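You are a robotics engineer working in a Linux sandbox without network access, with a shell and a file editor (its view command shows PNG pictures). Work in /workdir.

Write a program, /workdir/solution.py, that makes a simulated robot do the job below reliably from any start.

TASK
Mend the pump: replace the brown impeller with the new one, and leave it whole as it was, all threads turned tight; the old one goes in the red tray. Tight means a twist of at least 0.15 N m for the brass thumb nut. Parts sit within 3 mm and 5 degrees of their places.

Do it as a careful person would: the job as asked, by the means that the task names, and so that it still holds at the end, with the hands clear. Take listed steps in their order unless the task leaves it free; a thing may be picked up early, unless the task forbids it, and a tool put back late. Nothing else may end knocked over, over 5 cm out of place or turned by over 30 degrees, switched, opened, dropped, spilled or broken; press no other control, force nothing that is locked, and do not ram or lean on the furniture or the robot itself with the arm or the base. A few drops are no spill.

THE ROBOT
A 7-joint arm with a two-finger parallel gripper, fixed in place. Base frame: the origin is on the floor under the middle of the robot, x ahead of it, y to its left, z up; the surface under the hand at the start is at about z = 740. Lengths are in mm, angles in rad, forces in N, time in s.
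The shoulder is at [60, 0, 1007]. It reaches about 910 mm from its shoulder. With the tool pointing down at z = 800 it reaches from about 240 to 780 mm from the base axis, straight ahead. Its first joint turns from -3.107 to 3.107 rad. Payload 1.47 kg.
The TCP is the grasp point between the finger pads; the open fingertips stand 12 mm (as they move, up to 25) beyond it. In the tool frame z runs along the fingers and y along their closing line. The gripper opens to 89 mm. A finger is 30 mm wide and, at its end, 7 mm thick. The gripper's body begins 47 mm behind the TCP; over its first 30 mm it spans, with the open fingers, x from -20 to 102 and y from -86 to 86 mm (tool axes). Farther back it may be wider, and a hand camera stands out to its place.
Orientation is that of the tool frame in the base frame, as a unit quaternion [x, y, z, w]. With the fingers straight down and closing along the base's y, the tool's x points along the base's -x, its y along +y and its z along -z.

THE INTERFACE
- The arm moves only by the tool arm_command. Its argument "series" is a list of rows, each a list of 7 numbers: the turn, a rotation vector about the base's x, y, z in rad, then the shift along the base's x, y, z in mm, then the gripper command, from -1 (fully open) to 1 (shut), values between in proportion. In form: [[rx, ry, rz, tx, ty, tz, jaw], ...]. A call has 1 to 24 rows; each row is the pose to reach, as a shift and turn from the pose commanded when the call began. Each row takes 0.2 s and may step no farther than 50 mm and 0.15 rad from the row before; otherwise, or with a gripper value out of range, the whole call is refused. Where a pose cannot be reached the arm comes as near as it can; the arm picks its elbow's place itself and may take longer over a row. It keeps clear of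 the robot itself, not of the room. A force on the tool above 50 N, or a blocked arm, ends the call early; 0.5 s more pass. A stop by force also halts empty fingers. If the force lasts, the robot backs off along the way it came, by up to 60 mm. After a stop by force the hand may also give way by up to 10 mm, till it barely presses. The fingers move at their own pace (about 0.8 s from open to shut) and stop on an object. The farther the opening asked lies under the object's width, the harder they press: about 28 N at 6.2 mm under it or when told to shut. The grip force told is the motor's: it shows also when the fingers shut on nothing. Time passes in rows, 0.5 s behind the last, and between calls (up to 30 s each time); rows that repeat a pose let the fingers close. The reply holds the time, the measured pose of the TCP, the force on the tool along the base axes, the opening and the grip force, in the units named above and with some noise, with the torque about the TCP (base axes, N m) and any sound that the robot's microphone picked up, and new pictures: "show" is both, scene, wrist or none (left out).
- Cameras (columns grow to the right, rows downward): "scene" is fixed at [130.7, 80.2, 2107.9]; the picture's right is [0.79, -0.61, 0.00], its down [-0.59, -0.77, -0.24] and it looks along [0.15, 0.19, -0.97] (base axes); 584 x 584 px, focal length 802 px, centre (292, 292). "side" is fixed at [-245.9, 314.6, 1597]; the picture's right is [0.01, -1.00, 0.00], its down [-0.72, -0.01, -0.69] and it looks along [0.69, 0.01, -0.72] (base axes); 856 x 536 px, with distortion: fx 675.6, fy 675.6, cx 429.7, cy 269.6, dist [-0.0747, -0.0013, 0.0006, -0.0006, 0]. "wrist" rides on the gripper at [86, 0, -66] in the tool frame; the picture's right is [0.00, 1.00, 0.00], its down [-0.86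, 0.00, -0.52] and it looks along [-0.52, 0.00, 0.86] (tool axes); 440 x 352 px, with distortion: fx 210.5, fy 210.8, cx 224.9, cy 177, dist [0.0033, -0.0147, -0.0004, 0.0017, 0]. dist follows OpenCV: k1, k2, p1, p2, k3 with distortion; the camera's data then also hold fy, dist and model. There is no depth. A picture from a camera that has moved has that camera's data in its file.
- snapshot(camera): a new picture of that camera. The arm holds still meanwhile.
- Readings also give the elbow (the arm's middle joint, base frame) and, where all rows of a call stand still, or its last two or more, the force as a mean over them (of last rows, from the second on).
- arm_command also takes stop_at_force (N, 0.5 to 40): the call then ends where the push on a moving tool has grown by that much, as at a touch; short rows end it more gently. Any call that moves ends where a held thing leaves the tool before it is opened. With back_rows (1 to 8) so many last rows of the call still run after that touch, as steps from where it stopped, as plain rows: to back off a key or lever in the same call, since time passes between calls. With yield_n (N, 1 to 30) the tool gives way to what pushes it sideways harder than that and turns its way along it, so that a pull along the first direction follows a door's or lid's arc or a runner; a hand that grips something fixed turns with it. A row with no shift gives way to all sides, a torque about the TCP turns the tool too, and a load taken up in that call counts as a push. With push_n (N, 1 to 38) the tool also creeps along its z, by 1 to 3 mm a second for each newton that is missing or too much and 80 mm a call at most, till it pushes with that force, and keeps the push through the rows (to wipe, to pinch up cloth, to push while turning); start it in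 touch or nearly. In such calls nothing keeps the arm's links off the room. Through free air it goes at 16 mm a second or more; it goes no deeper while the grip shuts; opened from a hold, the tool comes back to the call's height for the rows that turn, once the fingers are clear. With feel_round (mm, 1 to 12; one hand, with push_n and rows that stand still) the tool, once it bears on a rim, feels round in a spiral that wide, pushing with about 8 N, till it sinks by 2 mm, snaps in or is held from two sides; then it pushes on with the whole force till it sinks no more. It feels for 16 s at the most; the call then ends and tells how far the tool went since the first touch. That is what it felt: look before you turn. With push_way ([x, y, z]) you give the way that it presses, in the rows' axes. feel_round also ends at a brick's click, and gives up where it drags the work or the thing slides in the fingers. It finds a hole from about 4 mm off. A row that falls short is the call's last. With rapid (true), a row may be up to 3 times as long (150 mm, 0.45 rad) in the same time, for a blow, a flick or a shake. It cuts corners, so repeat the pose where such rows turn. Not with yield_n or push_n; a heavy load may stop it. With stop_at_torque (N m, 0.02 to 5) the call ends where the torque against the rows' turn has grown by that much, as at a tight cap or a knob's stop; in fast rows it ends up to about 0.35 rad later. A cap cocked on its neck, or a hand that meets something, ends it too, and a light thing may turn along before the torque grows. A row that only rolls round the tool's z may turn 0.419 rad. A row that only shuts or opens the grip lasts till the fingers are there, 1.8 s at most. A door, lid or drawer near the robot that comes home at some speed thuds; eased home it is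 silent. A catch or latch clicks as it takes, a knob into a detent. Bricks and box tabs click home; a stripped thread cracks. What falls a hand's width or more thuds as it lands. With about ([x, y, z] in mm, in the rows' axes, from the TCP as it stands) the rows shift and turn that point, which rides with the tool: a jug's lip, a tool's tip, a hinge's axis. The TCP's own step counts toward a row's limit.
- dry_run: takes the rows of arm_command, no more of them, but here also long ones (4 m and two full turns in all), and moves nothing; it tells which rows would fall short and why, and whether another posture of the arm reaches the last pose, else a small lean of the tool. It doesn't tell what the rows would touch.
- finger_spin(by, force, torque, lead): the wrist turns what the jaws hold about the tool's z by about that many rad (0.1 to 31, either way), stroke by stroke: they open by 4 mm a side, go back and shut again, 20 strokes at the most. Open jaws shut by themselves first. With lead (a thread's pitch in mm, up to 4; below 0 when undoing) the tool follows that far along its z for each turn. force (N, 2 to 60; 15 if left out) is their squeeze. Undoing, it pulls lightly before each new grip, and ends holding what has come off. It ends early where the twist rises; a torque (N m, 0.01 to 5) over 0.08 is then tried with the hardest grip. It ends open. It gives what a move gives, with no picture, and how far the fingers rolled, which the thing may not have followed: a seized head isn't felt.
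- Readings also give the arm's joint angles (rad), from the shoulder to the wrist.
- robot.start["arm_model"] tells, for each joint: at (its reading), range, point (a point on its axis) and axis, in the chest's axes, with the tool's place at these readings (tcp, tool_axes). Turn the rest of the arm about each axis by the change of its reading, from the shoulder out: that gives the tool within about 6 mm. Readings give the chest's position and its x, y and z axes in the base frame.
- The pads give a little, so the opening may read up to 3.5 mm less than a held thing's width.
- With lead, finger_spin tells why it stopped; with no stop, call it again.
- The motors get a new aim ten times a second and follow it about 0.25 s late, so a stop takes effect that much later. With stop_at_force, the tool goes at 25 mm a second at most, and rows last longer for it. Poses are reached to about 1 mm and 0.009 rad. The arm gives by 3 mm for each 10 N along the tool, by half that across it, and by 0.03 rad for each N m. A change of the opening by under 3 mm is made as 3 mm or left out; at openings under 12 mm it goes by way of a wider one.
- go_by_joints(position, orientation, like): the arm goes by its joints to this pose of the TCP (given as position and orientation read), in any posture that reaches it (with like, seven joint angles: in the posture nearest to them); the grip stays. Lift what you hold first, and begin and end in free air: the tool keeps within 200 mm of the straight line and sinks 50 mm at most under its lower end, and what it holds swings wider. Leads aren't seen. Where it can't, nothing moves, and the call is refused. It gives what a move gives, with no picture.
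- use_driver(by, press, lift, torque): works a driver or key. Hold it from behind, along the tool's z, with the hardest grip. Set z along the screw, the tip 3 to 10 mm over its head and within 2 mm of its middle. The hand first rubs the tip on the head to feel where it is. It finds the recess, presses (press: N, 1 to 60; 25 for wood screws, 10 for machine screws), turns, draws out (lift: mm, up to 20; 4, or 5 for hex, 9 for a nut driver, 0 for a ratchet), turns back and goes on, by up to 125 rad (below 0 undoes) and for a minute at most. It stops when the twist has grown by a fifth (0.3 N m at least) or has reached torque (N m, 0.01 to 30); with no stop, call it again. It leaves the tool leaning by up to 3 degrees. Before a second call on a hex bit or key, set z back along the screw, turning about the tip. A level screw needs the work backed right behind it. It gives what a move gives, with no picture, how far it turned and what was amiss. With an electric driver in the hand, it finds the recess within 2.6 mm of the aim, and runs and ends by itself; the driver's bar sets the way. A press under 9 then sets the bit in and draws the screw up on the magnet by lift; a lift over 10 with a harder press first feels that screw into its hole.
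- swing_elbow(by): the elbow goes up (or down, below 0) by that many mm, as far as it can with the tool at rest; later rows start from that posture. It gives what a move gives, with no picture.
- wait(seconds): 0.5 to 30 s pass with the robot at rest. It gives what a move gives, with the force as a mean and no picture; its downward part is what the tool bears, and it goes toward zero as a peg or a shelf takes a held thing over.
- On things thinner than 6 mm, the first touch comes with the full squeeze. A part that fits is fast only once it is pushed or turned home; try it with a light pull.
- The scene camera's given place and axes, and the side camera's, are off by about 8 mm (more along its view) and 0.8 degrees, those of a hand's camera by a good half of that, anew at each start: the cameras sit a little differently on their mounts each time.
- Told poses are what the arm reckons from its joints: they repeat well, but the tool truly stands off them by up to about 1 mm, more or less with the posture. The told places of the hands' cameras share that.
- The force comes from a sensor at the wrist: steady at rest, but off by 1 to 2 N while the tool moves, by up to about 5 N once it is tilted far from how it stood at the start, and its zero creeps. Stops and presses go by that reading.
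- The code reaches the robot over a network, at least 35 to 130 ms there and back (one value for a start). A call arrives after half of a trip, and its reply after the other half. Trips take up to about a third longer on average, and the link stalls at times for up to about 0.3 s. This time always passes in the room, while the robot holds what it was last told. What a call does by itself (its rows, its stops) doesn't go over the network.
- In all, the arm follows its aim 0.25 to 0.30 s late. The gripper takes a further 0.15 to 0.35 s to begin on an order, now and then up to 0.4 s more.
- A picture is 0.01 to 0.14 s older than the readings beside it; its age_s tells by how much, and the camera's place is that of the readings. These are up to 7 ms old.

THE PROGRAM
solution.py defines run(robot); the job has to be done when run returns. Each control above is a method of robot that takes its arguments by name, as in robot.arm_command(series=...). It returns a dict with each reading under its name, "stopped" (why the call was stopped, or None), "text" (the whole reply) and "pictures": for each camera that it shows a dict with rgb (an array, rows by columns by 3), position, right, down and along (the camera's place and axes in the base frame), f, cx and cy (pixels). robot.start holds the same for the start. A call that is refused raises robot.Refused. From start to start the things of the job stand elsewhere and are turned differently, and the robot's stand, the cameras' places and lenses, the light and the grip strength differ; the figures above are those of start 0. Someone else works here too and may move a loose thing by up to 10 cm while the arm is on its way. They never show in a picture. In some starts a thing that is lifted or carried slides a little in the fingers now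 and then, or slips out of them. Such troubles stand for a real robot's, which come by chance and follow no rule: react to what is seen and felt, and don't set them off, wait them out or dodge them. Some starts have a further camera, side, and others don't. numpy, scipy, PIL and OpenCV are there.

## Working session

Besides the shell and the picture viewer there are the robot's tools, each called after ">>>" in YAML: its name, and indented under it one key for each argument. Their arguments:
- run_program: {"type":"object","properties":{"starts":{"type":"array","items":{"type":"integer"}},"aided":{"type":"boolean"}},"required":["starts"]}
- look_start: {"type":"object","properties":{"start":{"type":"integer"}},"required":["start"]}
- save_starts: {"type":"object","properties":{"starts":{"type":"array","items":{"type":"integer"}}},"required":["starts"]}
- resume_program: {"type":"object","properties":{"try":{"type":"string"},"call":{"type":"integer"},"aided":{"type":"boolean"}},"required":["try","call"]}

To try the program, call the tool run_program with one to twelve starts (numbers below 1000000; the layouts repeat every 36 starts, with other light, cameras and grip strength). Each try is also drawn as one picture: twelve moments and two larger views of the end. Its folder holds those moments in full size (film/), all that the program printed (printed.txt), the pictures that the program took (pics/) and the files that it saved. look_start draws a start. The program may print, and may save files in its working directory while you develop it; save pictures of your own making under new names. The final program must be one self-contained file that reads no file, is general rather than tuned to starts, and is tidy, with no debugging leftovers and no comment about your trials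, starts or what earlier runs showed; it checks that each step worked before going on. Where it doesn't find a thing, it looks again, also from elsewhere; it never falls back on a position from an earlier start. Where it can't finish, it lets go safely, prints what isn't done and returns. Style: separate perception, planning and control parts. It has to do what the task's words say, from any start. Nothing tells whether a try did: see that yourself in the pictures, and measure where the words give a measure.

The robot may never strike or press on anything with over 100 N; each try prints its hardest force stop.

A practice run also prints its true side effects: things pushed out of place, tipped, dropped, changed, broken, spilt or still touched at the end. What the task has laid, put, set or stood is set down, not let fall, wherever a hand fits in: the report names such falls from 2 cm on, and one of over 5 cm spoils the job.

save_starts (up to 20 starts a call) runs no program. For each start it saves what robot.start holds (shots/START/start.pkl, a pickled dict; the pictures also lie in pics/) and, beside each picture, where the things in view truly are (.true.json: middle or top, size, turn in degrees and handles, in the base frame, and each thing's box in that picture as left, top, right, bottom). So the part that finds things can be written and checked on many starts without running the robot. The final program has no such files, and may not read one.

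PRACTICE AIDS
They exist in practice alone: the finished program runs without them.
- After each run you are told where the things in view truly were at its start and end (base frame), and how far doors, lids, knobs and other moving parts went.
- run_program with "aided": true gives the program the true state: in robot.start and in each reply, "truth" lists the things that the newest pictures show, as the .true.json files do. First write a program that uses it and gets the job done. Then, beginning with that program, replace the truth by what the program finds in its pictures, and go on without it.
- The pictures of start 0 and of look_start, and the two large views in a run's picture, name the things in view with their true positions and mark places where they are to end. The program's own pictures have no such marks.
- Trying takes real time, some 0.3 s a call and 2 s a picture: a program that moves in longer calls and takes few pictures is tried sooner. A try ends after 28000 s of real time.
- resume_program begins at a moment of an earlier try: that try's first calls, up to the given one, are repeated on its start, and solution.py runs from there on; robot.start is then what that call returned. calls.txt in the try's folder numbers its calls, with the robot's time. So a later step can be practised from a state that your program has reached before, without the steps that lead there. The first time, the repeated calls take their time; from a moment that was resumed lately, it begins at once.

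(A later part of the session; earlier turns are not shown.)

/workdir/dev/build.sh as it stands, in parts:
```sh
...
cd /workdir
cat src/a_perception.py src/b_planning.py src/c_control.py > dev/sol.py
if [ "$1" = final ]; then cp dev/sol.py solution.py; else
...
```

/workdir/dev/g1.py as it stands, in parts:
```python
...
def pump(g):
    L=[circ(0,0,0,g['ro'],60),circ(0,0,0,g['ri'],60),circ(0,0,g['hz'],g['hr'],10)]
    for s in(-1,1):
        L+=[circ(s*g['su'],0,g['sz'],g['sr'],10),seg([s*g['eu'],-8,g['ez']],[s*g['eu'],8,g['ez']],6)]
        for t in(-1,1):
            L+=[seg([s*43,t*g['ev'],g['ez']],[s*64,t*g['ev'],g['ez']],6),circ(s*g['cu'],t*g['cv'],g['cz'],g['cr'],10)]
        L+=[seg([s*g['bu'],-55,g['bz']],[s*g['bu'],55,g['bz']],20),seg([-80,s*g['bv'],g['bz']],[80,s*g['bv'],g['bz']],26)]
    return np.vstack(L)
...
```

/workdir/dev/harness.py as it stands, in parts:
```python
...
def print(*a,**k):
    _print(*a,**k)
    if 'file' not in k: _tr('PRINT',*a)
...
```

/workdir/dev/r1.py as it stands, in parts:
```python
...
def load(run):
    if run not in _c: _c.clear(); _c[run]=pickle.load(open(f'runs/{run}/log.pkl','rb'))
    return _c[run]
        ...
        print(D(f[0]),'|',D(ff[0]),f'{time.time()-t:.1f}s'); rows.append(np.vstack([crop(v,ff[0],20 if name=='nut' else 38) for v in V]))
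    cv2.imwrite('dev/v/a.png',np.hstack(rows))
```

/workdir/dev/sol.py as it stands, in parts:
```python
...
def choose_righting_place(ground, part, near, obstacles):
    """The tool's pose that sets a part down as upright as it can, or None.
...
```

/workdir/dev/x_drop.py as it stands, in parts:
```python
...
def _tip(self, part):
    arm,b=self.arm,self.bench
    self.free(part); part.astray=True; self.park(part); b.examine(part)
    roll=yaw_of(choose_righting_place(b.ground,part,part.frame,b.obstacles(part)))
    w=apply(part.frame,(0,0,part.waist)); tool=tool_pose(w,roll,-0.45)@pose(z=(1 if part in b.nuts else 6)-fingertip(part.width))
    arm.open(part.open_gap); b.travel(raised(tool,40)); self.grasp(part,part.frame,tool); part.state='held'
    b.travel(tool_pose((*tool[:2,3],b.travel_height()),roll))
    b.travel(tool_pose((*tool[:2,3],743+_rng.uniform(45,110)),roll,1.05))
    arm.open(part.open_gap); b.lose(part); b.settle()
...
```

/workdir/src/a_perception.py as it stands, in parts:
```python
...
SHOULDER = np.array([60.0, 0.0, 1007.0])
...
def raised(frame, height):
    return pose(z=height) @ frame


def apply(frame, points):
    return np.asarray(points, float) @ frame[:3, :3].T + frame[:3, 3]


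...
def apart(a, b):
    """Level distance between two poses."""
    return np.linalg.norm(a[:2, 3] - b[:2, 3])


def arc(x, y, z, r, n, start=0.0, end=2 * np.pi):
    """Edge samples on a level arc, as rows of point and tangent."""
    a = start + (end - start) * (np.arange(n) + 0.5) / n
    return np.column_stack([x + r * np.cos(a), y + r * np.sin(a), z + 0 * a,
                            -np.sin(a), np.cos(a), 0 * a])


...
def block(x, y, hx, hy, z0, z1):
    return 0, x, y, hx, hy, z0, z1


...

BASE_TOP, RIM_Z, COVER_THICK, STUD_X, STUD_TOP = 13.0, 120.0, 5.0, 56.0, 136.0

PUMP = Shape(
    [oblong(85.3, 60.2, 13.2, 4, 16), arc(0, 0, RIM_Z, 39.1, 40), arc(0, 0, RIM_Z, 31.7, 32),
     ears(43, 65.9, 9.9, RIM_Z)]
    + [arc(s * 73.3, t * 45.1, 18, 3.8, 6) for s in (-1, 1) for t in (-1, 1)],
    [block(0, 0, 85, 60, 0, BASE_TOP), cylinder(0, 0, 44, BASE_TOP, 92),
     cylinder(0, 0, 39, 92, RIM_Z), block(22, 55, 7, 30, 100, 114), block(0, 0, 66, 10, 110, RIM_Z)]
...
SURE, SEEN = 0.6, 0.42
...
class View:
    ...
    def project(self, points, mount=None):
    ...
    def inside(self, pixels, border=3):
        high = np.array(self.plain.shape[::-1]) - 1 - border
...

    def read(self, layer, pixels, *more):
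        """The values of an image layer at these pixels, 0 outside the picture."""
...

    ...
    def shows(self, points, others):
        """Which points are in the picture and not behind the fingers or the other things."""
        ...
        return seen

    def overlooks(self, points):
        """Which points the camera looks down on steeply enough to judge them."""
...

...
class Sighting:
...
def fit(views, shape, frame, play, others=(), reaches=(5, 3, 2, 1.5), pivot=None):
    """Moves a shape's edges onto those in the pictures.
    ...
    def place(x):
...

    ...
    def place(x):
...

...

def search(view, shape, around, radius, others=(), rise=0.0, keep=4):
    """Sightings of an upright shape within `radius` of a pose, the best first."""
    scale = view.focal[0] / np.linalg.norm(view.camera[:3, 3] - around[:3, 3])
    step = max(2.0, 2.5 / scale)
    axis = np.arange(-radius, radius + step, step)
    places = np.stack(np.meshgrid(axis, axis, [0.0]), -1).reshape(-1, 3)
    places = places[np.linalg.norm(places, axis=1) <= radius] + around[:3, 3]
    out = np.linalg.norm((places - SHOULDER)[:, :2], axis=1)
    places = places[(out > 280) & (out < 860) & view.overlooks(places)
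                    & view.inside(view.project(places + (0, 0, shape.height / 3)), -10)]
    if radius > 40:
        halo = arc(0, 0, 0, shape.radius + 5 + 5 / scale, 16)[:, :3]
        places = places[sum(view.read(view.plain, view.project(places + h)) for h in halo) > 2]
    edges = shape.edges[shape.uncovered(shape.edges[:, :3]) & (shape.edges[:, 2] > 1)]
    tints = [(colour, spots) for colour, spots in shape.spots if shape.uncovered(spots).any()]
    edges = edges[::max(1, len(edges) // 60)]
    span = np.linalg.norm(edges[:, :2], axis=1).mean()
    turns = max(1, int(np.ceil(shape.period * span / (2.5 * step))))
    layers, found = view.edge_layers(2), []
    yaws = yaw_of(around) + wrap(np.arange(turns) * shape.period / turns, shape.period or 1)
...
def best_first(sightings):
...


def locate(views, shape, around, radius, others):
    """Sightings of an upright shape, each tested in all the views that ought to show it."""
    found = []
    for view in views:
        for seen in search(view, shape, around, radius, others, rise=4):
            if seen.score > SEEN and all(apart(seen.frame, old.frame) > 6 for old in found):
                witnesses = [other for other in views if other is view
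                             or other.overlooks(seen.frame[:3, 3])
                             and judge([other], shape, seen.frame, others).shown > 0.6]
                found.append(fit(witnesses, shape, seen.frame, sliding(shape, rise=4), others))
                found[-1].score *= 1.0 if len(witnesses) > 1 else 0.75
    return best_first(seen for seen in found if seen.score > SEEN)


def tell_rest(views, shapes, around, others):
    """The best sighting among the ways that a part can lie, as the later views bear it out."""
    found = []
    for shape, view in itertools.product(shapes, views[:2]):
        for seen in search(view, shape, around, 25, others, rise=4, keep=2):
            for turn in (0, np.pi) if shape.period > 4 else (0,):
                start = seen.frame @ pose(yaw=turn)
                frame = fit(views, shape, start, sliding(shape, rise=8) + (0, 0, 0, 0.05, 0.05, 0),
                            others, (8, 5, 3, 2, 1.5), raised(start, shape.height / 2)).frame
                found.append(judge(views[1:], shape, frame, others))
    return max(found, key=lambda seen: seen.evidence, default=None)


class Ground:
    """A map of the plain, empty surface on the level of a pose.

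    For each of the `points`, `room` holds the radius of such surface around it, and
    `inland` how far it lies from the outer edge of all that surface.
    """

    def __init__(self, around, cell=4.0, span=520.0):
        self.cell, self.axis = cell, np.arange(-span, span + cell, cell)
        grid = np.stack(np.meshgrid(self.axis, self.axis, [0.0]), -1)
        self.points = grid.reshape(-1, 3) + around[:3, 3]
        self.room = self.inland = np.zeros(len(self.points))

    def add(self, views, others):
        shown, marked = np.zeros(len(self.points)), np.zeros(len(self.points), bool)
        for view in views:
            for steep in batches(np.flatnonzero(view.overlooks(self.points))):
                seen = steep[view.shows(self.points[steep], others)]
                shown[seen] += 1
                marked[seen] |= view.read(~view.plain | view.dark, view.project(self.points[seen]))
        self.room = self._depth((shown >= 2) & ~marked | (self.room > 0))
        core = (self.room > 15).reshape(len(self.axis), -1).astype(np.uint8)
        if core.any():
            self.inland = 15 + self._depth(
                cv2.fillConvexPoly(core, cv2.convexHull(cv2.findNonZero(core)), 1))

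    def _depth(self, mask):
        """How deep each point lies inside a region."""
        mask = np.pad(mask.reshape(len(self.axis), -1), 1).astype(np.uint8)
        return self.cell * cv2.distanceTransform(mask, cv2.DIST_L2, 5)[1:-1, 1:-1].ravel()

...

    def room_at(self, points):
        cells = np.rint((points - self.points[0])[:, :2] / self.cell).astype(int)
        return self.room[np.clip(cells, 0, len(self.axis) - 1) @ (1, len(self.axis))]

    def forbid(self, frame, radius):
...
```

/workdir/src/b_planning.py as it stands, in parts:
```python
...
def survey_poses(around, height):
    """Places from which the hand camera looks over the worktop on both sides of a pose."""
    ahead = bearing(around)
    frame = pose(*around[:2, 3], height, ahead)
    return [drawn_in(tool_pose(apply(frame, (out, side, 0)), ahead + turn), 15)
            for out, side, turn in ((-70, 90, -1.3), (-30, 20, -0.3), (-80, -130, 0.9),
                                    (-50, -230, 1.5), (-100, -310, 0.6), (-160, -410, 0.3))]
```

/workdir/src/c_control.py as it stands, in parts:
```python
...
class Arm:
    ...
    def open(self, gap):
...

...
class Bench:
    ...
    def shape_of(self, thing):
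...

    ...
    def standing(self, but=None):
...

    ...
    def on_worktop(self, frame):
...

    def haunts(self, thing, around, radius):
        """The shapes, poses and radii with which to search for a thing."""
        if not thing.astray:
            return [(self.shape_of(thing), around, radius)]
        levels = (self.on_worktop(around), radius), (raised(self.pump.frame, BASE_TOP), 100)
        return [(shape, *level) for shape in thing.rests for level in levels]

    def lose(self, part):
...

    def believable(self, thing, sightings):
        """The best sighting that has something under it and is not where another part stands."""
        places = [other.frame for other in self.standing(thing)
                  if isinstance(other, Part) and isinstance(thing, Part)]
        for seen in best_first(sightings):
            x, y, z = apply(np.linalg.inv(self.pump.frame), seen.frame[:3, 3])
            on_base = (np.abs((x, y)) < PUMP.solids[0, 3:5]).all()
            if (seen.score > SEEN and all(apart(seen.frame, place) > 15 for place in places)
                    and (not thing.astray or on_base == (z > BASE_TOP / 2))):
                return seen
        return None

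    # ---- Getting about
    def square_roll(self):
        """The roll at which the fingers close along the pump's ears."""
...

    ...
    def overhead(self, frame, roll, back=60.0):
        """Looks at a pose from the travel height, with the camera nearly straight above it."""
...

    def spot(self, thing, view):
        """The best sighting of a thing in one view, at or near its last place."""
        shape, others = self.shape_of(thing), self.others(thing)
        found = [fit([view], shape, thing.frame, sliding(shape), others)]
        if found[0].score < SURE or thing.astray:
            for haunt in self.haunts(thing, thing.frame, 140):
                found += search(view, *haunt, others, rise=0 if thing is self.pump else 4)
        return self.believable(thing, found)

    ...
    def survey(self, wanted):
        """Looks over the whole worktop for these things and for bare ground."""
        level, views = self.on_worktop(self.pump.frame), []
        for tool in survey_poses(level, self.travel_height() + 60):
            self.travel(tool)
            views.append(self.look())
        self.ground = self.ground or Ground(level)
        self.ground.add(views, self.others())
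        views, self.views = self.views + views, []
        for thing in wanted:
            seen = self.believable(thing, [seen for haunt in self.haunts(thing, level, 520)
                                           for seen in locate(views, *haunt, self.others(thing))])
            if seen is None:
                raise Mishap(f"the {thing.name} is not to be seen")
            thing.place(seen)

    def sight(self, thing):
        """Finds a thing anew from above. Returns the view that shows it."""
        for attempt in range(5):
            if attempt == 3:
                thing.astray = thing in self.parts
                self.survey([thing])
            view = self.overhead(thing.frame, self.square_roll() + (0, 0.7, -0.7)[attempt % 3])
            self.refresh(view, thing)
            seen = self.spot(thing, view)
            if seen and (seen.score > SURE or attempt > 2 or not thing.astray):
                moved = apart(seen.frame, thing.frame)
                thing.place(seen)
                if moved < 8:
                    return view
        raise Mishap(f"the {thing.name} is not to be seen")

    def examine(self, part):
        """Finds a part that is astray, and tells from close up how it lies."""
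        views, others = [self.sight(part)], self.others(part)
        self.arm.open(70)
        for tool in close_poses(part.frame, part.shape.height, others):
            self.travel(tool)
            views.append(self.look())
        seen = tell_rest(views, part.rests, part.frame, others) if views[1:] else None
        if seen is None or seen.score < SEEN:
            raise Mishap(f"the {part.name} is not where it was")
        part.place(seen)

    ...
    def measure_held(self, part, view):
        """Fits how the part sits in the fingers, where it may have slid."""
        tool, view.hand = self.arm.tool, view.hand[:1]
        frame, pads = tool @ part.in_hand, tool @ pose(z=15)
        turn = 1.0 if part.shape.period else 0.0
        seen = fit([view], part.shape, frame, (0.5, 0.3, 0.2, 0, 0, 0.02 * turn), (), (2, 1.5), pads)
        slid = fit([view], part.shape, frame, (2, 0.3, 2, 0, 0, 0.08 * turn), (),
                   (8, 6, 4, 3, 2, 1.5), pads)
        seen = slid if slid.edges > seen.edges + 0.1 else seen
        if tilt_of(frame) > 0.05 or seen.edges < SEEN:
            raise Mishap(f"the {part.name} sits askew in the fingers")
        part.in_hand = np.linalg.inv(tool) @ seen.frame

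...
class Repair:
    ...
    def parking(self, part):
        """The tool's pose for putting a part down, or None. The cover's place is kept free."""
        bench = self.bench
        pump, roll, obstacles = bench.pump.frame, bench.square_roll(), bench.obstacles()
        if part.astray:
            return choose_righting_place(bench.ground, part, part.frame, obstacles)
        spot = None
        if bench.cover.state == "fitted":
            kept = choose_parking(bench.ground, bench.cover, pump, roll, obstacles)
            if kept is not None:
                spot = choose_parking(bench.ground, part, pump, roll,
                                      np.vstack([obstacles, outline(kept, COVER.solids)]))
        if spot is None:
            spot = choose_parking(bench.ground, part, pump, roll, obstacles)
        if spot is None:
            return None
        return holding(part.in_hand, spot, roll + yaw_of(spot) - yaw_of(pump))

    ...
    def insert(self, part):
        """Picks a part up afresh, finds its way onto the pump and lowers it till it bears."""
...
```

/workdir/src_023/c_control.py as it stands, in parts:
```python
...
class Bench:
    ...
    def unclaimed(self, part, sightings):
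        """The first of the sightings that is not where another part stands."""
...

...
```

View /workdir/runs/025_start15/film.png

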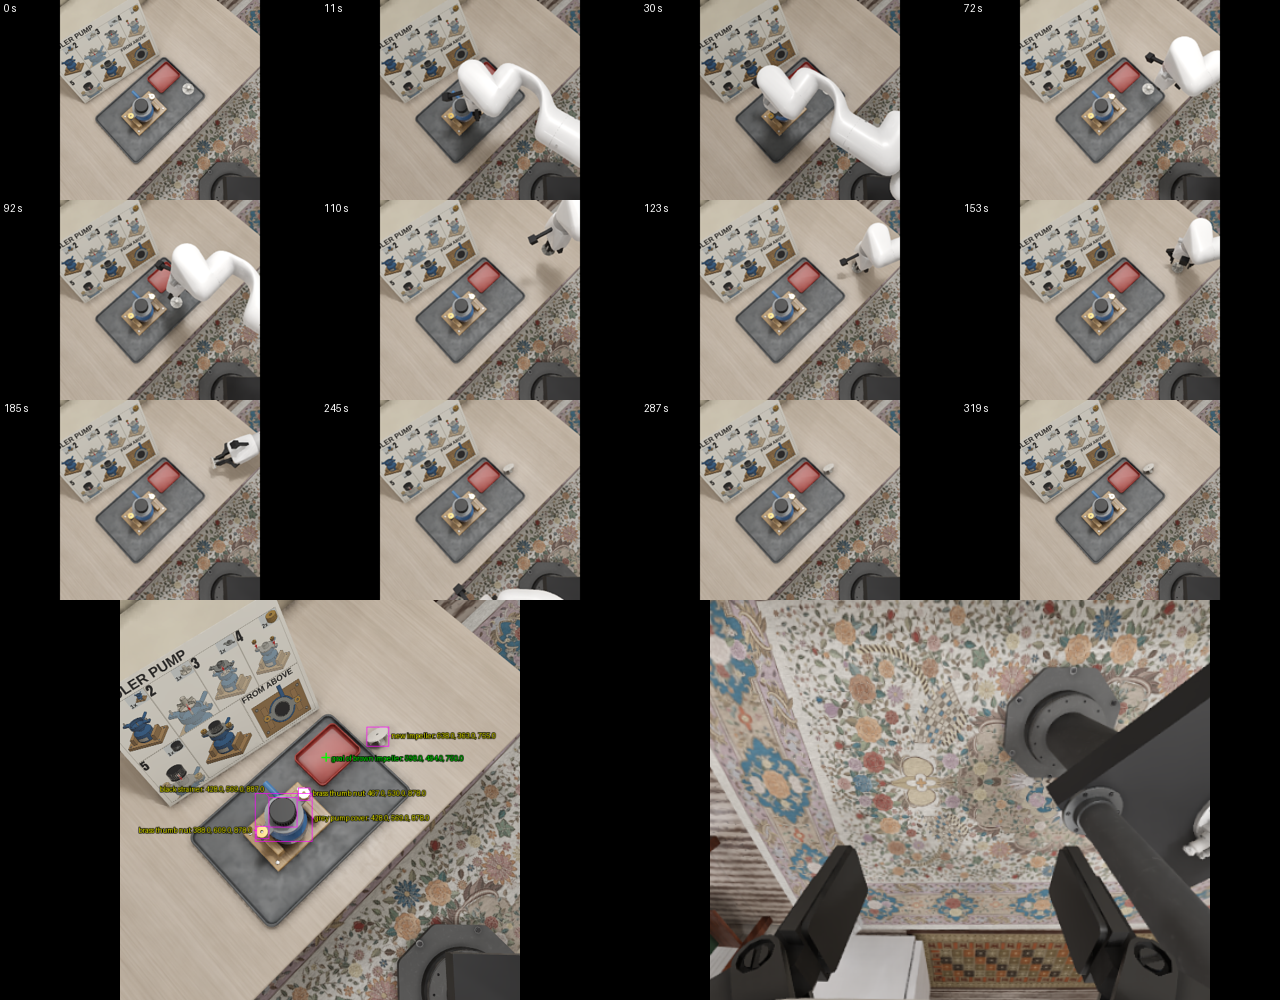

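```bash
cd /workdir; python3 - <<'EOF'
import re
def rep(a,b):
    global s
    assert s.count(a)==1,(s.count(a),a)
    s=s.replace(a,b)
p='src/a_perception.py'; s=open(p).read()
rep('''def search(view, shape, around, radius, others=(), rise=0.0, keep=4):
    """Sightings of an upright shape within `radius` of a pose, the best first."""
''','''def search(view, shape, around, radius, allows=None, others=(), rise=0.0, keep=4):
    """Sightings of a shape on the level of a pose and within `radius` of it, the best first.

    `allows` tells at which points it can be at all.
    """
''')
rep('''    if radius > 40:
''','''    if allows is not None:
        places = places[allows(places)]
    if radius > 40:
''')
rep('''def locate(views, shape, around, radius, others):
    """Sightings of an upright shape, each''','''def locate(views, shape, around, radius, allows, others):
    """Sightings of a shape, each''')
rep('search(view, shape, around, radius, others, rise=4)','search(view, shape, around, radius, allows, others, rise=4)')
rep('search(view, shape, around, 25, others, rise=4, keep=2)','search(view, shape, around, 25, None, others, rise=4, keep=2)')
rep('''    def room_at(self, points):
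        cells = np.rint((points - self.points[0])[:, :2] / self.cell).astype(int)
        return self.room[np.clip(cells, 0, len(self.axis) - 1) @ (1, len(self.axis))]
''','''    def cells(self, points):
        steps = np.rint((points - self.points[0])[:, :2] / self.cell).astype(int)
        return np.clip(steps, 0, len(self.axis) - 1) @ (1, len(self.axis))

    def room_at(self, points):
        return self.room[self.cells(points)]
''')
rep('''        core = (self.room > 15).reshape(len(self.axis), -1).astype(np.uint8)
        if core.any():
            self.inland = 15 + self._depth(
                cv2.fillConvexPoly(core, cv2.convexHull(cv2.findNonZero(core)), 1))
''','''        core = (self.room > 15).reshape(len(self.axis), -1).astype(np.uint8)
        if core.any():
            hull = cv2.fillConvexPoly(core, cv2.convexHull(cv2.findNonZero(core)), 1)
            self.inland = self._depth(cv2.dilate(hull, np.ones((7, 7))))
''')
open(p,'w').write(s)

p='src/c_control.py'; s=open(p).read()
rep('''        """The shapes, poses and radii with which to search for a thing."""
        if not thing.astray:
            return [(self.shape_of(thing), around, radius)]
        levels = (self.on_worktop(around), radius), (raised(self.pump.frame, BASE_TOP), 100)
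        return [(shape, *level) for shape in thing.rests for level in levels]
''','''        """In which shapes and where to search for a thing."""
        def on_base(points):
            return (np.abs(apply(np.linalg.inv(self.pump.frame), points)[:, :2]) < BASE).all(1)

        def beside_base(points):
            return ~on_base(points) & (self.ground.inland[self.ground.cells(points)] > 0)

        if not thing.astray:
            return [(self.shape_of(thing), around, radius, None)]
        return [(shape, *zone) for shape in thing.rests for zone in (
            (self.on_worktop(around), radius + 70, beside_base),
            (raised(self.pump.frame, BASE_TOP), 110, on_base))]
''')
rep('''    def believable(self, thing, sightings):
        """The best sighting that has something under it and is not where another part stands."""
        places = [other.frame for other in self.standing(thing)
                  if isinstance(other, Part) and isinstance(thing, Part)]
        for seen in best_first(sightings):
            x, y, z = apply(np.linalg.inv(self.pump.frame), seen.frame[:3, 3])
            on_base = (np.abs((x, y)) < PUMP.solids[0, 3:5]).all()
            if (seen.score > SEEN and all(apart(seen.frame, place) > 15 for place in places)
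                    and (not thing.astray or on_base == (z > BASE_TOP / 2))):
                return seen
        return None
''','''    def unclaimed(self, thing, sightings):
        """The best of the sightings that is not where another part stands."""
        places = [other.frame for other in self.standing(thing)
                  if other in self.parts and thing in self.parts]
        return next((seen for seen in best_first(sightings) if seen.score > SEEN
                     and all(apart(seen.frame, place) > 15 for place in places)), None)
''')
rep('return self.believable(thing, found)','return self.unclaimed(thing, found)')
rep('''self.believable(thing, [seen for haunt in self.haunts(thing, level, 520)
                                           for''','''self.unclaimed(thing, [seen for haunt in self.haunts(thing, level, 520)
                                          for''')
rep('''        for attempt in range(5):
            if attempt == 3:
                thing.astray = thing in self.parts
                self.survey([thing])
            view = self.overhead(thing.frame, self.square_roll() + (0, 0.7, -0.7)[attempt % 3])
''','''        misses = 0
        for _ in range(7):
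            view = self.overhead(thing.frame, self.square_roll() + (0, 0.7, -0.7)[misses % 3])
''')
rep('''attempt > 2 or not thing.astray):
                moved = apart(seen.frame, thing.frame)
                thing.place(seen)
                if moved < 8:
                    return view
''','''misses > 2 or not thing.astray):
                moved = apart(seen.frame, thing.frame)
                thing.place(seen)
                if moved < 8:
                    return view
            else:
                misses += 1
                if misses == 3:
                    thing.astray = thing in self.parts
                    self.survey([thing])
''')
rep('''        if seen is None or seen.score < SEEN:
            raise Mishap''','''        if seen is None or seen.score < SEEN:
            self.survey([part])
            raise Mishap''')
rep('choose_righting_place(bench.ground, part, part.frame, obstacles)','choose_righting_place(bench.ground, part, self.arm.aim, obstacles)')
rep('''        seen = fit([view], part.shape, frame, (0.5, 0.3, 0.2, 0, 0, 0.02 * turn), (), (2, 1.5), pads)
''','''        seen = fit([view], part.shape, frame, (0.5, 0.3, 0.2, 0, 0, turn / 50), (), (2, 1.5), pads)
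''')
open(p,'w').write(s)
p='src/a_perception.py'; s=open(p).read()
rep('BASE_TOP, RIM_Z, COVER_THICK, STUD_X, STUD_TOP = 13.0, 120.0, 5.0, 56.0, 136.0','BASE, BASE_TOP = (85.0, 60.0), 13.0\nRIM_Z, COVER_THICK, STUD_X, STUD_TOP = 120.0, 5.0, 56.0, 136.0')
rep('block(0, 0, 85, 60, 0, BASE_TOP)','block(0, 0, *BASE, 0, BASE_TOP)')
open(p,'w').write(s)
EOF
grep -n "search(" src/*.py; sed -i 's/_rng.uniform(45,110)),roll,1.05/_rng.uniform(45,80)),roll,1.08/' dev/x_drop.py; EXTRA=dev/x_drop.py dev/build.sh dev; awk 'length>100{print FILENAME": "FNR}' dev/sol.py
cat > dev/gv.py <<'EOF'
# gv.py RUN... : ground maps with hull
import sys,pickle,numpy as np,cv2
sys.path.insert(0,'dev'); import sol as S
ims=[]
for r in sys.argv[1:]:
    n,a,b,c,ts=pickle.load(open(f'runs/{r}/ck2.pkl','rb')); g=c['ground']; N=len(g['axis']); room=g['room'].reshape(N,N)
    core=(room>15).astype(np.uint8); hull=cv2.dilate(cv2.fillConvexPoly(core,cv2.convexHull(cv2.findNonZero(core)),1),np.ones((7,7)))
    im=np.dstack([hull*110,np.clip(room*4,0,200)+(room>0)*55,(room>0)*80]).astype(np.uint8)
    for t in ts:
        if t['frame'] is not None: cv2.circle(im,tuple(np.rint((t['frame'][:2,3]-g['points'][0,:2])/4).astype(int).tolist()),3,(0,0,255),-1)
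    im=np.ascontiguousarray(im[::-1]); cv2.putText(im,r[9:],(3,14),0,.5,(255,255,255)); ims.append(im)
while len(ims)%5: ims.append(ims[0]*0)
cv2.imwrite('dev/v/a.png',np.vstack([np.hstack(ims[i:i+5]) for i in range(0,len(ims),5)]))
EOF
python3 dev/gv.py $(cd runs; ls -d 023_* 025_start{1,5,9,12} 024_start8)
```

```text
src/a_perception.py:506:def search(view, shape, around, radius, allows=None, others=(), rise=0.0, keep=4):
src/a_perception.py:561:        for seen in search(view, shape, around, radius, allows, others, rise=4):
src/a_perception.py:575:        for seen in search(view, shape, around, 25, None, others, rise=4, keep=2):
src/c_control.py:105:        return float(re.search(r"fingers rolled: (\S+)", self.text).group(1)) / (2 * np.pi)
src/c_control.py:295:                found += search(view, *haunt, others, rise=0 if thing is self.pump else 4)
src/c_control.py:391:                found = search(view, shape, middle, 700, rise=15)
src/c_control.py:408:            found = search(view, shape, pump.frame, 30 if views else 160, rise=10, keep=3)
1642 dev/sol.py
```

View /workdir/dev/v/a.png

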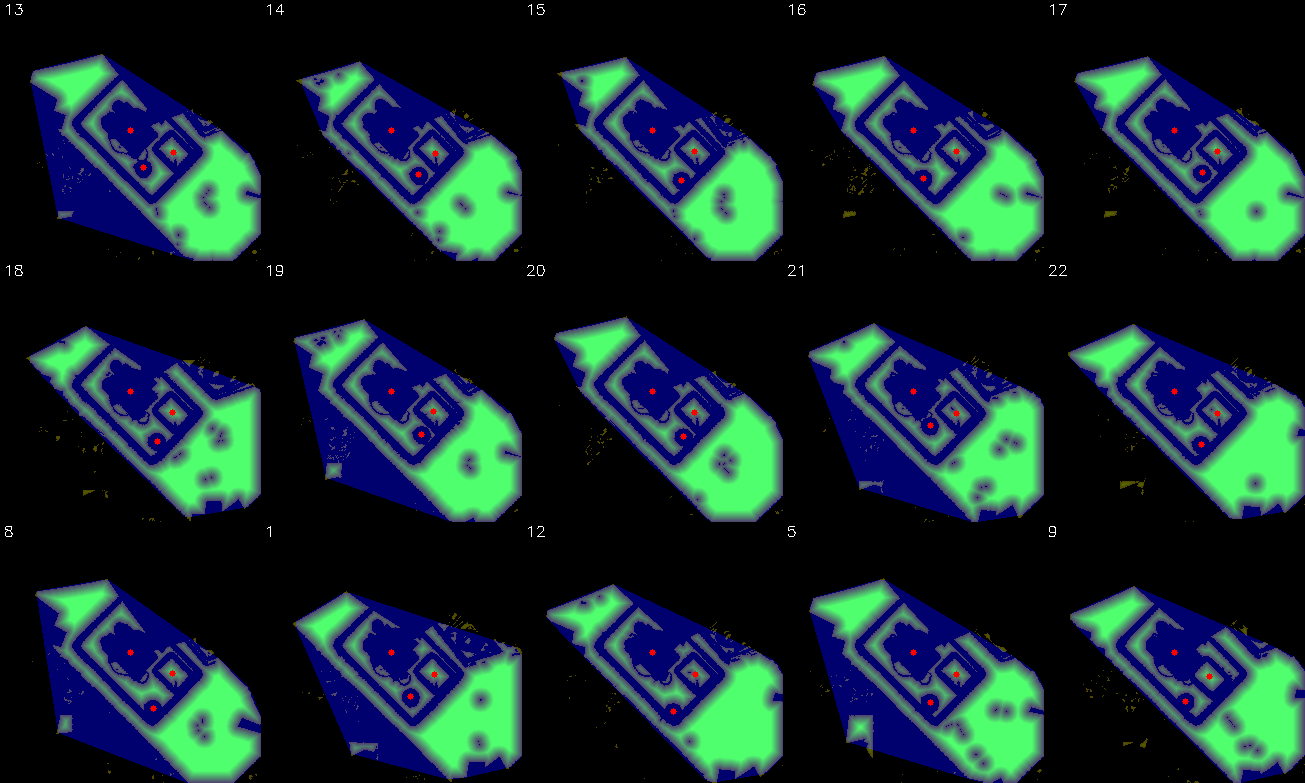

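```bash
cd /workdir; cat > dev/r3.py <<'EOF'
from r1 import *
import glob
rad={'nut':12,'strainer':26,'impeller':27,'cover':67}
T=[];C=[]
def ring(v,P,r):
    h=np.vstack([S.arc(0,0,0,r+d,16)[:,:3] for d in (14,34)]); px=v.project(P[:,None]+h); ins=v.inside(px,0)
    return v.read(v.plain,px).sum(1)/np.maximum(ins.sum(1),1)
for run in sorted(glob.glob('runs/02[345]_*'))[::2]:
    L,F=load(run[5:]); pump=None
    for n,w,o in L:
        if 'wrist' not in o['pictures'] or not ('overhead' in w or 'survey' in w): continue
        v=view(run[5:],n)
        for x in o['truth']:
            k=[k for k in rad if k in x['name']]
            if k and 'centre' in x and x['centre'][2]<775 and 'goal' not in x['name']:
                P=np.array([[*x['centre'][:2],743.]])
                if v.overlooks(P)[0] and v.inside(v.project(P),10)[0] and v.shows(P,())[0]: T.append((ring(v,P,rad[k[0]])[0],k[0],run[5:],n))
        c=[x for x in L[0][2]['truth'] if 'cover' in x['name']]
        if c:
            u,vv=np.meshgrid(np.arange(-400,500,25),np.arange(-480,-290,25)); P=np.column_stack([(u+vv).ravel()/2**.5,(vv-u).ravel()/2**.5,0*u.ravel()])+(*c[0]['centre'][:2],743)
            P=P[v.overlooks(P)&(np.hypot(P[:,0]-60,P[:,1])>280)]; P=P[v.shows(P,())]
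            if len(P): C+=list(ring(v,P,27))
q=[0,1,5,25,50]
for k in rad: print(k,len([t for t in T if t[1]==k]),np.percentile([t[0] for t in T if t[1]==k],q).round(2).tolist())
print(sorted(T)[:6]); print('carpet',len(C),np.percentile(C,[50,75,90,95,99]).round(2).tolist())
EOF
python3 -c "import sys;sys.path.insert(0,'dev');exec(open('dev/r3.py').read())"
```

```text
Traceback (most recent call last):
  File "<string>", line 1, in <module>
    import sys;sys.path.insert(0,'dev');exec(open('dev/r3.py').read())
                                        ~~~~^^^^^^^^^^^^^^^^^^^^^^^^^^
  File "<string>", line 1, in <module>
    import sys;sys.path.insert(0,'dev');exec(open('dev/r3.py').read())
    ^^^^^^^^^^^^^^^^
  File "/workdir/dev/r1.py", line 5, in <module>
    R={'nut':S.NUT_RESTS,'strainer':S.STRAINER_RESTS,'new':S.NEW_RESTS,'brown':S.OLD_RESTS,'cover':S.COVER_RESTS}
                                                                                                   ^^^^^^^^^^^^^
AttributeError: module 'sol' has no attribute 'COVER_RESTS'
```

```bash
cd /workdir; sed -i 's/S.COVER_RESTS/[S.COVER]/' dev/r1.py; time python3 -c "import sys;sys.path.insert(0,'dev');exec(open('dev/r3.py').read())"
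```

```text
nut 95 [0.22, 0.34, 0.66, 0.81, 0.91]
strainer 76 [0.5, 0.55, 0.69, 0.72, 0.8]
impeller 207 [0.41, 0.47, 0.51, 0.65, 0.72]
cover 25 [0.62, 0.63, 0.65, 0.74, 0.81]
[(np.float64(0.21875), 'nut', '023_start19', 132), (np.float64(0.34375), 'nut', '023_start19', 95), (np.float64(0.40625), 'impeller', '023_start15', 113), (np.float64(0.4375), 'impeller', '023_start19', 213), (np.float64(0.46875), 'impeller', '023_start15', 130), (np.float64(0.46875), 'impeller', '023_start15', 305)]
carpet 5295 [0.22, 0.38, 0.56, 0.66, 0.88]
real	0m5.530s
user	0m5.320s
sys	0m0.364s
```

```bash
cd /workdir; python3 - <<'EOF'
import re
def rep(a,b):
    global s
    assert s.count(a)==1,(s.count(a),a)
    s=s.replace(a,b)
p='src/a_perception.py'; s=open(p).read()
rep('''        core = (self.room > 15).reshape(len(self.axis), -1).astype(np.uint8)
        if core.any():
            hull = cv2.fillConvexPoly(core, cv2.convexHull(cv2.findNonZero(core)), 1)
            self.inland = self._depth(cv2.dilate(hull, np.ones((7, 7))))
''','''        core = (self.room > 25) & (np.linalg.norm((self.points - SHOULDER)[:, :2], axis=1) > 340)
        if core.any():
            core = core.reshape(len(self.axis), -1).astype(np.uint8)
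            hull = cv2.fillConvexPoly(core, cv2.convexHull(cv2.findNonZero(core)), 1)
            self.inland = 25 + self._depth(hull) - self._depth(1 - hull, beyond=1)
''')
rep('''    def _depth(self, mask):
        """How deep each point lies inside a region."""
        mask = np.pad(mask.reshape(len(self.axis), -1), 1).astype(np.uint8)
''','''    def _depth(self, mask, beyond=0):
        """How deep each point lies inside a region."""
        mask = np.pad(mask.reshape(len(self.axis), -1).astype(np.uint8), 1, constant_values=beyond)
''')
rep("`inland` how far it lies from the outer edge of all that surface.","`inland` how far it lies within the outer edge of all that surface.")
open(p,'w').write(s)
p='src/c_control.py'; s=open(p).read()
rep('self.ground.cells(points)] > 0)','self.ground.cells(points)] > -40)')
open(p,'w').write(s)
p='src/b_planning.py'; s=open(p).read()
rep('''            for out, side, turn in ((-70, 90, -1.3), (-30, 20, -0.3), (-80, -130, 0.9),
                                    (-50, -230, 1.5), (-100, -310, 0.6), (-160, -410, 0.3))]''','''            for out, side, turn in ((-80, 260, -0.9), (-70, 140, -1.3), (-30, 20, -0.3),
                                    (-80, -130, 0.9), (-50, -230, 1.5), (-100, -310, 0.6),
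                                    (-160, -410, 0.3))]''')
open(p,'w').write(s)
p='dev/gv.py'; s=open(p).read()
rep("core=(room>15).astype(np.uint8); hull=cv2.dilate(cv2.fillConvexPoly(core,cv2.convexHull(cv2.findNonZero(core)),1),np.ones((7,7)))","inl=g['inland'].reshape(N,N); hull=(inl>-40)*0.8+(inl>0)*.6+(inl>100)*.8")
open(p,'w').write(s)
EOF
EXTRA=dev/x_drop.py dev/build.sh dev; awk 'length>100{print FILENAME": "FNR}' dev/sol.py
```

```text
1644 dev/sol.py
```

>>> run_program:
  starts: [1,5,9,12,15,19]
  aided: true

```text
start 1: the program ran to its end; ended at 1110 s after 464 calls; force stops 0; side effects: none; picture: runs/026_start1/film.png
truly, at the start (base frame, mm): grey pump cover middle [216.0, 569.0, 878.0], turned -45.0 degrees; new impeller middle [293.0, 392.0, 761.0], turned -45.0 degrees; brass thumb nut middle [176.0, 609.0, 878.0], turned -45.0 degrees; brass thumb nut middle [255.0, 530.0, 878.0], turned -45.0 degrees; black strainer middle [216.0, 569.0, 887.0], turned -45.0 degrees; pump scrap top [385.0, 484.0, 750.0], turned -45.0 degrees; red tray middle [385.0, 484.0, 755.0], turned -45.0 degrees; blue cooler pump middle [222.0, 576.0, 814.0], turned -45.0 degrees; grey tray middle [244.0, 541.0, 747.0], turned -45.0 degrees; pump leaflet middle [463.0, 738.0, 873.0], turned -51.0 degrees
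truly, at the end (base frame, mm): grey pump cover middle [216.0, 569.0, 878.0], turned -45.0 degrees; new impeller middle [149.0, 664.0, 761.0], turned 81.0 degrees; brass thumb nut middle [176.0, 608.0, 878.0], turned -45.0 degrees; brass thumb nut middle [483.0, 169.0, 747.0], turned 36.0 degrees; black strainer middle [562.0, 292.0, 756.0], turned -22.0 degrees; brown impeller middle [216.0, 569.0, 866.0], turned -45.0 degrees; pump scrap top [385.0, 484.0, 750.0], turned -45.0 degrees; blue cooler pump middle [223.0, 575.0, 814.0], turned -45.0 degrees; grey tray middle [244.0, 541.0, 747.0], turned -45.0 degrees; red tray middle [385.0, 484.0, 755.0], turned -45.0 degrees; pump leaflet middle [463.0, 738.0, 873.0], turned -51.0 degrees
While trying to I1: the arm fell short of a pose.
While trying to I1: the arm fell short of a pose.
While trying to I1: the arm fell short of a pose.
While trying to I1: the arm fell short of a pose.
While trying to I1: the arm fell short of a pose.
While trying to I1: the arm fell short of a pose.
While trying to I1: the arm fell short of a pose.
While trying to I1: the arm fell short of a pose.
While trying to I1: the arm fell short of a pose.
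While trying to I1: the arm fell short of a pose.
Not done: I1; s1; S1; n1; N1; i2; I2; s2; S2; n2; N2

start 5: the program ran to its end; ended at 2263 s after 1058 calls; force stops 0; side effects: none; picture: runs/026_start5/film.png
truly, at the start (base frame, mm): grey pump cover middle [322.0, 463.0, 878.0], turned -45.0 degrees; new impeller middle [390.0, 263.0, 761.0], turned 144.0 degrees; brass thumb nut middle [282.0, 503.0, 878.0], turned -45.0 degrees; brass thumb nut middle [361.0, 424.0, 878.0], turned -45.0 degrees; black strainer middle [322.0, 463.0, 887.0], turned -45.0 degrees; pump scrap top [491.0, 378.0, 750.0], turned -45.0 degrees; blue cooler pump middle [328.0, 470.0, 814.0], turned -45.0 degrees; grey tray middle [350.0, 435.0, 747.0], turned -45.0 degrees; red tray middle [491.0, 378.0, 755.0], turned -45.0 degrees; pump leaflet middle [596.0, 641.0, 873.0], turned -43.0 degrees
truly, at the end (base frame, mm): grey pump cover middle [322.0, 463.0, 878.0], turned -45.0 degrees; new impeller middle [389.0, 353.0, 761.0], turned 170.0 degrees; brass thumb nut middle [282.0, 503.0, 878.0], turned -45.0 degrees; brass thumb nut middle [540.0, 167.0, 747.0], turned -169.0 degrees; black strainer middle [262.0, 408.0, 771.0], turned -35.0 degrees; brown impeller middle [322.0, 463.0, 866.0], turned -45.0 degrees; pump scrap top [491.0, 378.0, 750.0], turned -45.0 degrees; blue cooler pump middle [328.0, 469.0, 814.0], turned -45.0 degrees; grey tray middle [350.0, 435.0, 747.0], turned -45.0 degrees; red tray middle [491.0, 378.0, 755.0], turned -45.0 degrees
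While trying to i0: the part slipped out of the fingers.
While trying to s0: the part slipped out of the fingers.
While trying to s0: the part slipped out of the fingers.
While trying to s0: the hand met something on its way.
While trying to s0: the part slipped out of the fingers.
While trying to s0: the part slipped out of the fingers.
While trying to S0: the strainer is not where it was.
While trying to S0: the arm fell short of a pose.
While trying to S0: the strainer is not to be seen.
While trying to S0: the part slipped out of the fingers.
While trying to S0: the part slipped out of the fingers.
While trying to S1: the strainer is not to be seen.
While trying to S1: the strainer is not to be seen.
While trying to S1: the strainer is not to be seen.
While trying to S1: the strainer is not to be seen.
While trying to S1: the strainer is not to be seen.
While trying to S1: the strainer is not to be seen.
While trying to S1: the strainer is not to be seen.
While trying to S1: the strainer is not where it was.
While trying to S1: the strainer is not to be seen.
While trying to S1: the strainer is not to be seen.
Not done: S1; n1; N1; i2; I2; s2; S2; n2; N2

start 9: the program ran to its end; ended at 2009 s after 867 calls; force stops 0; side effects: none; picture: runs/026_start9/film.png
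truly, at the start (base frame, mm): grey pump cover middle [286.0, 569.0, 878.0], turned -45.0 degrees; new impeller middle [331.0, 375.0, 761.0], turned -138.0 degrees; brass thumb nut middle [247.0, 609.0, 878.0], turned -45.0 degrees; brass thumb nut middle [326.0, 530.0, 878.0], turned -45.0 degrees; black strainer middle [286.0, 569.0, 887.0], turned -45.0 degrees; pump scrap top [424.0, 472.0, 750.0], turned -45.0 degrees
truly, at the end (base frame, mm): grey pump cover middle [286.0, 569.0, 878.0], turned -45.0 degrees; new impeller middle [658.0, 273.0, 755.0], turned -45.0 degrees; brass thumb nut middle [247.0, 609.0, 878.0], turned -45.0 degrees; brass thumb nut middle [564.0, 192.0, 747.0], turned -179.0 degrees; black strainer middle [450.0, 466.0, 766.0], turned -169.0 degrees; brown impeller middle [286.0, 569.0, 866.0], turned -45.0 degrees; pump scrap top [423.0, 472.0, 750.0], turned -44.0 degrees; red tray middle [423.0, 472.0, 755.0], turned -44.0 degrees
While trying to n0: the arm fell short of a pose.
While trying to n0: the arm fell short of a pose.
While trying to I1: the arm fell short of a pose.
While trying to I1: the arm fell short of a pose.
While trying to I1: the arm fell short of a pose.
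While trying to I1: the arm fell short of a pose.
While trying to N2: the arm fell short of a pose.
While trying to N2: the arm fell short of a pose.
While trying to N2: the part slipped out of the fingers.
While trying to N2: the thumb nut is not to be seen.

start 12: the program ran to its end; ended at 1367 s after 578 calls; force stops 0; side effects: none; picture: runs/026_start12/film.png
truly, at the start (base frame, mm): grey pump cover middle [322.0, 605.0, 878.0], turned -45.0 degrees; new impeller middle [407.0, 370.0, 761.0], turned 108.0 degrees; brass thumb nut middle [282.0, 644.0, 878.0], turned -45.0 degrees; brass thumb nut middle [361.0, 565.0, 878.0], turned -45.0 degrees; black strainer middle [322.0, 605.0, 887.0], turned -45.0 degrees; pump scrap top [491.0, 520.0, 750.0], turned -45.0 degrees; red tray middle [491.0, 520.0, 755.0], turned -45.0 degrees; blue cooler pump middle [328.0, 611.0, 814.0], turned -45.0 degrees; grey tray middle [350.0, 576.0, 747.0], turned -45.0 degrees
truly, at the end (base frame, mm): grey pump cover middle [322.0, 604.0, 878.0], turned -45.0 degrees; new impeller middle [517.0, 516.0, 765.0], turned 136.0 degrees; brass thumb nut middle [282.0, 644.0, 878.0], turned -45.0 degrees; brass thumb nut middle [502.0, 249.0, 747.0], turned 95.0 degrees; black strainer middle [639.0, 286.0, 766.0], turned 21.0 degrees; brown impeller middle [322.0, 604.0, 866.0], turned -45.0 degrees; pump scrap top [491.0, 520.0, 750.0], turned -45.0 degrees; red tray middle [491.0, 520.0, 755.0], turned -45.0 degrees
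While trying to n0: the thumb nut is not where it was.
While trying to i1: the arm fell short of a pose.
While trying to S1: the arm fell short of a pose.
While trying to S1: the arm fell short of a pose.
While trying to S1: the arm fell short of a pose.
While trying to S1: the arm fell short of a pose.
While trying to S1: the arm fell short of a pose.
While trying to S1: the arm fell short of a pose.
While trying to S1: the arm fell short of a pose.
While trying to S1: the arm fell short of a pose.
While trying to S1: the arm fell short of a pose.
While trying to S1: the arm fell short of a pose.
Not done: S1; n1; N1; i2; I2; s2; S2; n2; N2

start 15: the program ran to its end; ended at 841 s after 407 calls; force stops 0; side effects: none; picture: runs/026_start15/film.png
truly, at the start (base frame, mm): grey pump cover middle [428.0, 569.0, 878.0], turned -45.0 degrees; new impeller middle [545.0, 371.0, 761.0], turned 77.0 degrees; brass thumb nut middle [388.0, 609.0, 878.0], turned -45.0 degrees; brass thumb nut middle [467.0, 530.0, 878.0], turned -45.0 degrees; black strainer middle [428.0, 569.0, 887.0], turned -45.0 degrees; pump scrap top [598.0, 484.0, 750.0], turned -45.0 degrees
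truly, at the end (base frame, mm): grey pump cover middle [428.0, 569.0, 878.0], turned -45.0 degrees; new impeller middle [652.0, 220.0, 755.0], turned 79.0 degrees; brass thumb nut middle [388.0, 609.0, 878.0], turned -45.0 degrees; brass thumb nut middle [467.0, 530.0, 878.0], turned -45.0 degrees; black strainer middle [712.0, 184.0, 766.0], turned 11.0 degrees; brown impeller middle [428.0, 569.0, 866.0], turned -45.0 degrees; pump scrap top [598.0, 484.0, 750.0], turned -45.0 degrees; red tray middle [598.0, 484.0, 755.0], turned -45.0 degrees
While trying to I0: the new impeller is not to be seen.
While trying to S0: the arm fell short of a pose.
While trying to S0: the arm fell short of a pose.
While trying to S0: the arm fell short of a pose.
While trying to S0: the arm fell short of a pose.
While trying to S0: the arm fell short of a pose.
While trying to S0: the arm fell short of a pose.
While trying to S0: the arm fell short of a pose.
While trying to S0: the arm fell short of a pose.
While trying to S0: the arm fell short of a pose.
While trying to S0: the arm fell short of a pose.
Not done: S0; n0; N0; i1; I1; s1; S1; n1; N1; i2; I2; s2; S2; n2; N2

start 19: the program ran to its end; ended at 2092 s after 855 calls; force stops 0; side effects: none; picture: runs/026_start19/film.png
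truly, at the start (base frame, mm): grey pump cover middle [357.0, 499.0, 878.0], turned -45.0 degrees; new impeller middle [478.0, 327.0, 761.0], turned -124.0 degrees; brass thumb nut middle [317.0, 538.0, 878.0], turned -45.0 degrees; brass thumb nut middle [397.0, 459.0, 878.0], turned -45.0 degrees; black strainer middle [357.0, 499.0, 887.0], turned -45.0 degrees; pump scrap top [527.0, 414.0, 750.0], turned -45.0 degrees
truly, at the end (base frame, mm): grey pump cover middle [357.0, 498.0, 878.0], turned -45.0 degrees; new impeller middle [551.0, 189.0, 755.0], turned -155.0 degrees; brass thumb nut middle [317.0, 538.0, 878.0], turned -45.0 degrees; brass thumb nut middle [675.0, 139.0, 747.0], turned -69.0 degrees; black strainer middle [521.0, 391.0, 766.0], turned -105.0 degrees; brown impeller middle [357.0, 498.0, 866.0], turned -45.0 degrees; pump scrap top [527.0, 414.0, 750.0], turned -45.0 degrees
While trying to I2: the new impeller is not to be seen.
While trying to I2: the new impeller is not to be seen.
While trying to I2: the new impeller is not to be seen.
While trying to I2: the new impeller is not to be seen.
While trying to I2: the new impeller is not where it was.
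While trying to I2: the new impeller is not to be seen.
While trying to I2: the new impeller is not to be seen.
While trying to I2: the new impeller is not to be seen.
While trying to I2: the new impeller is not to be seen.
While trying to I2: the new impeller is not to be seen.
Not done: I2; s2; S2; n2; N2
```

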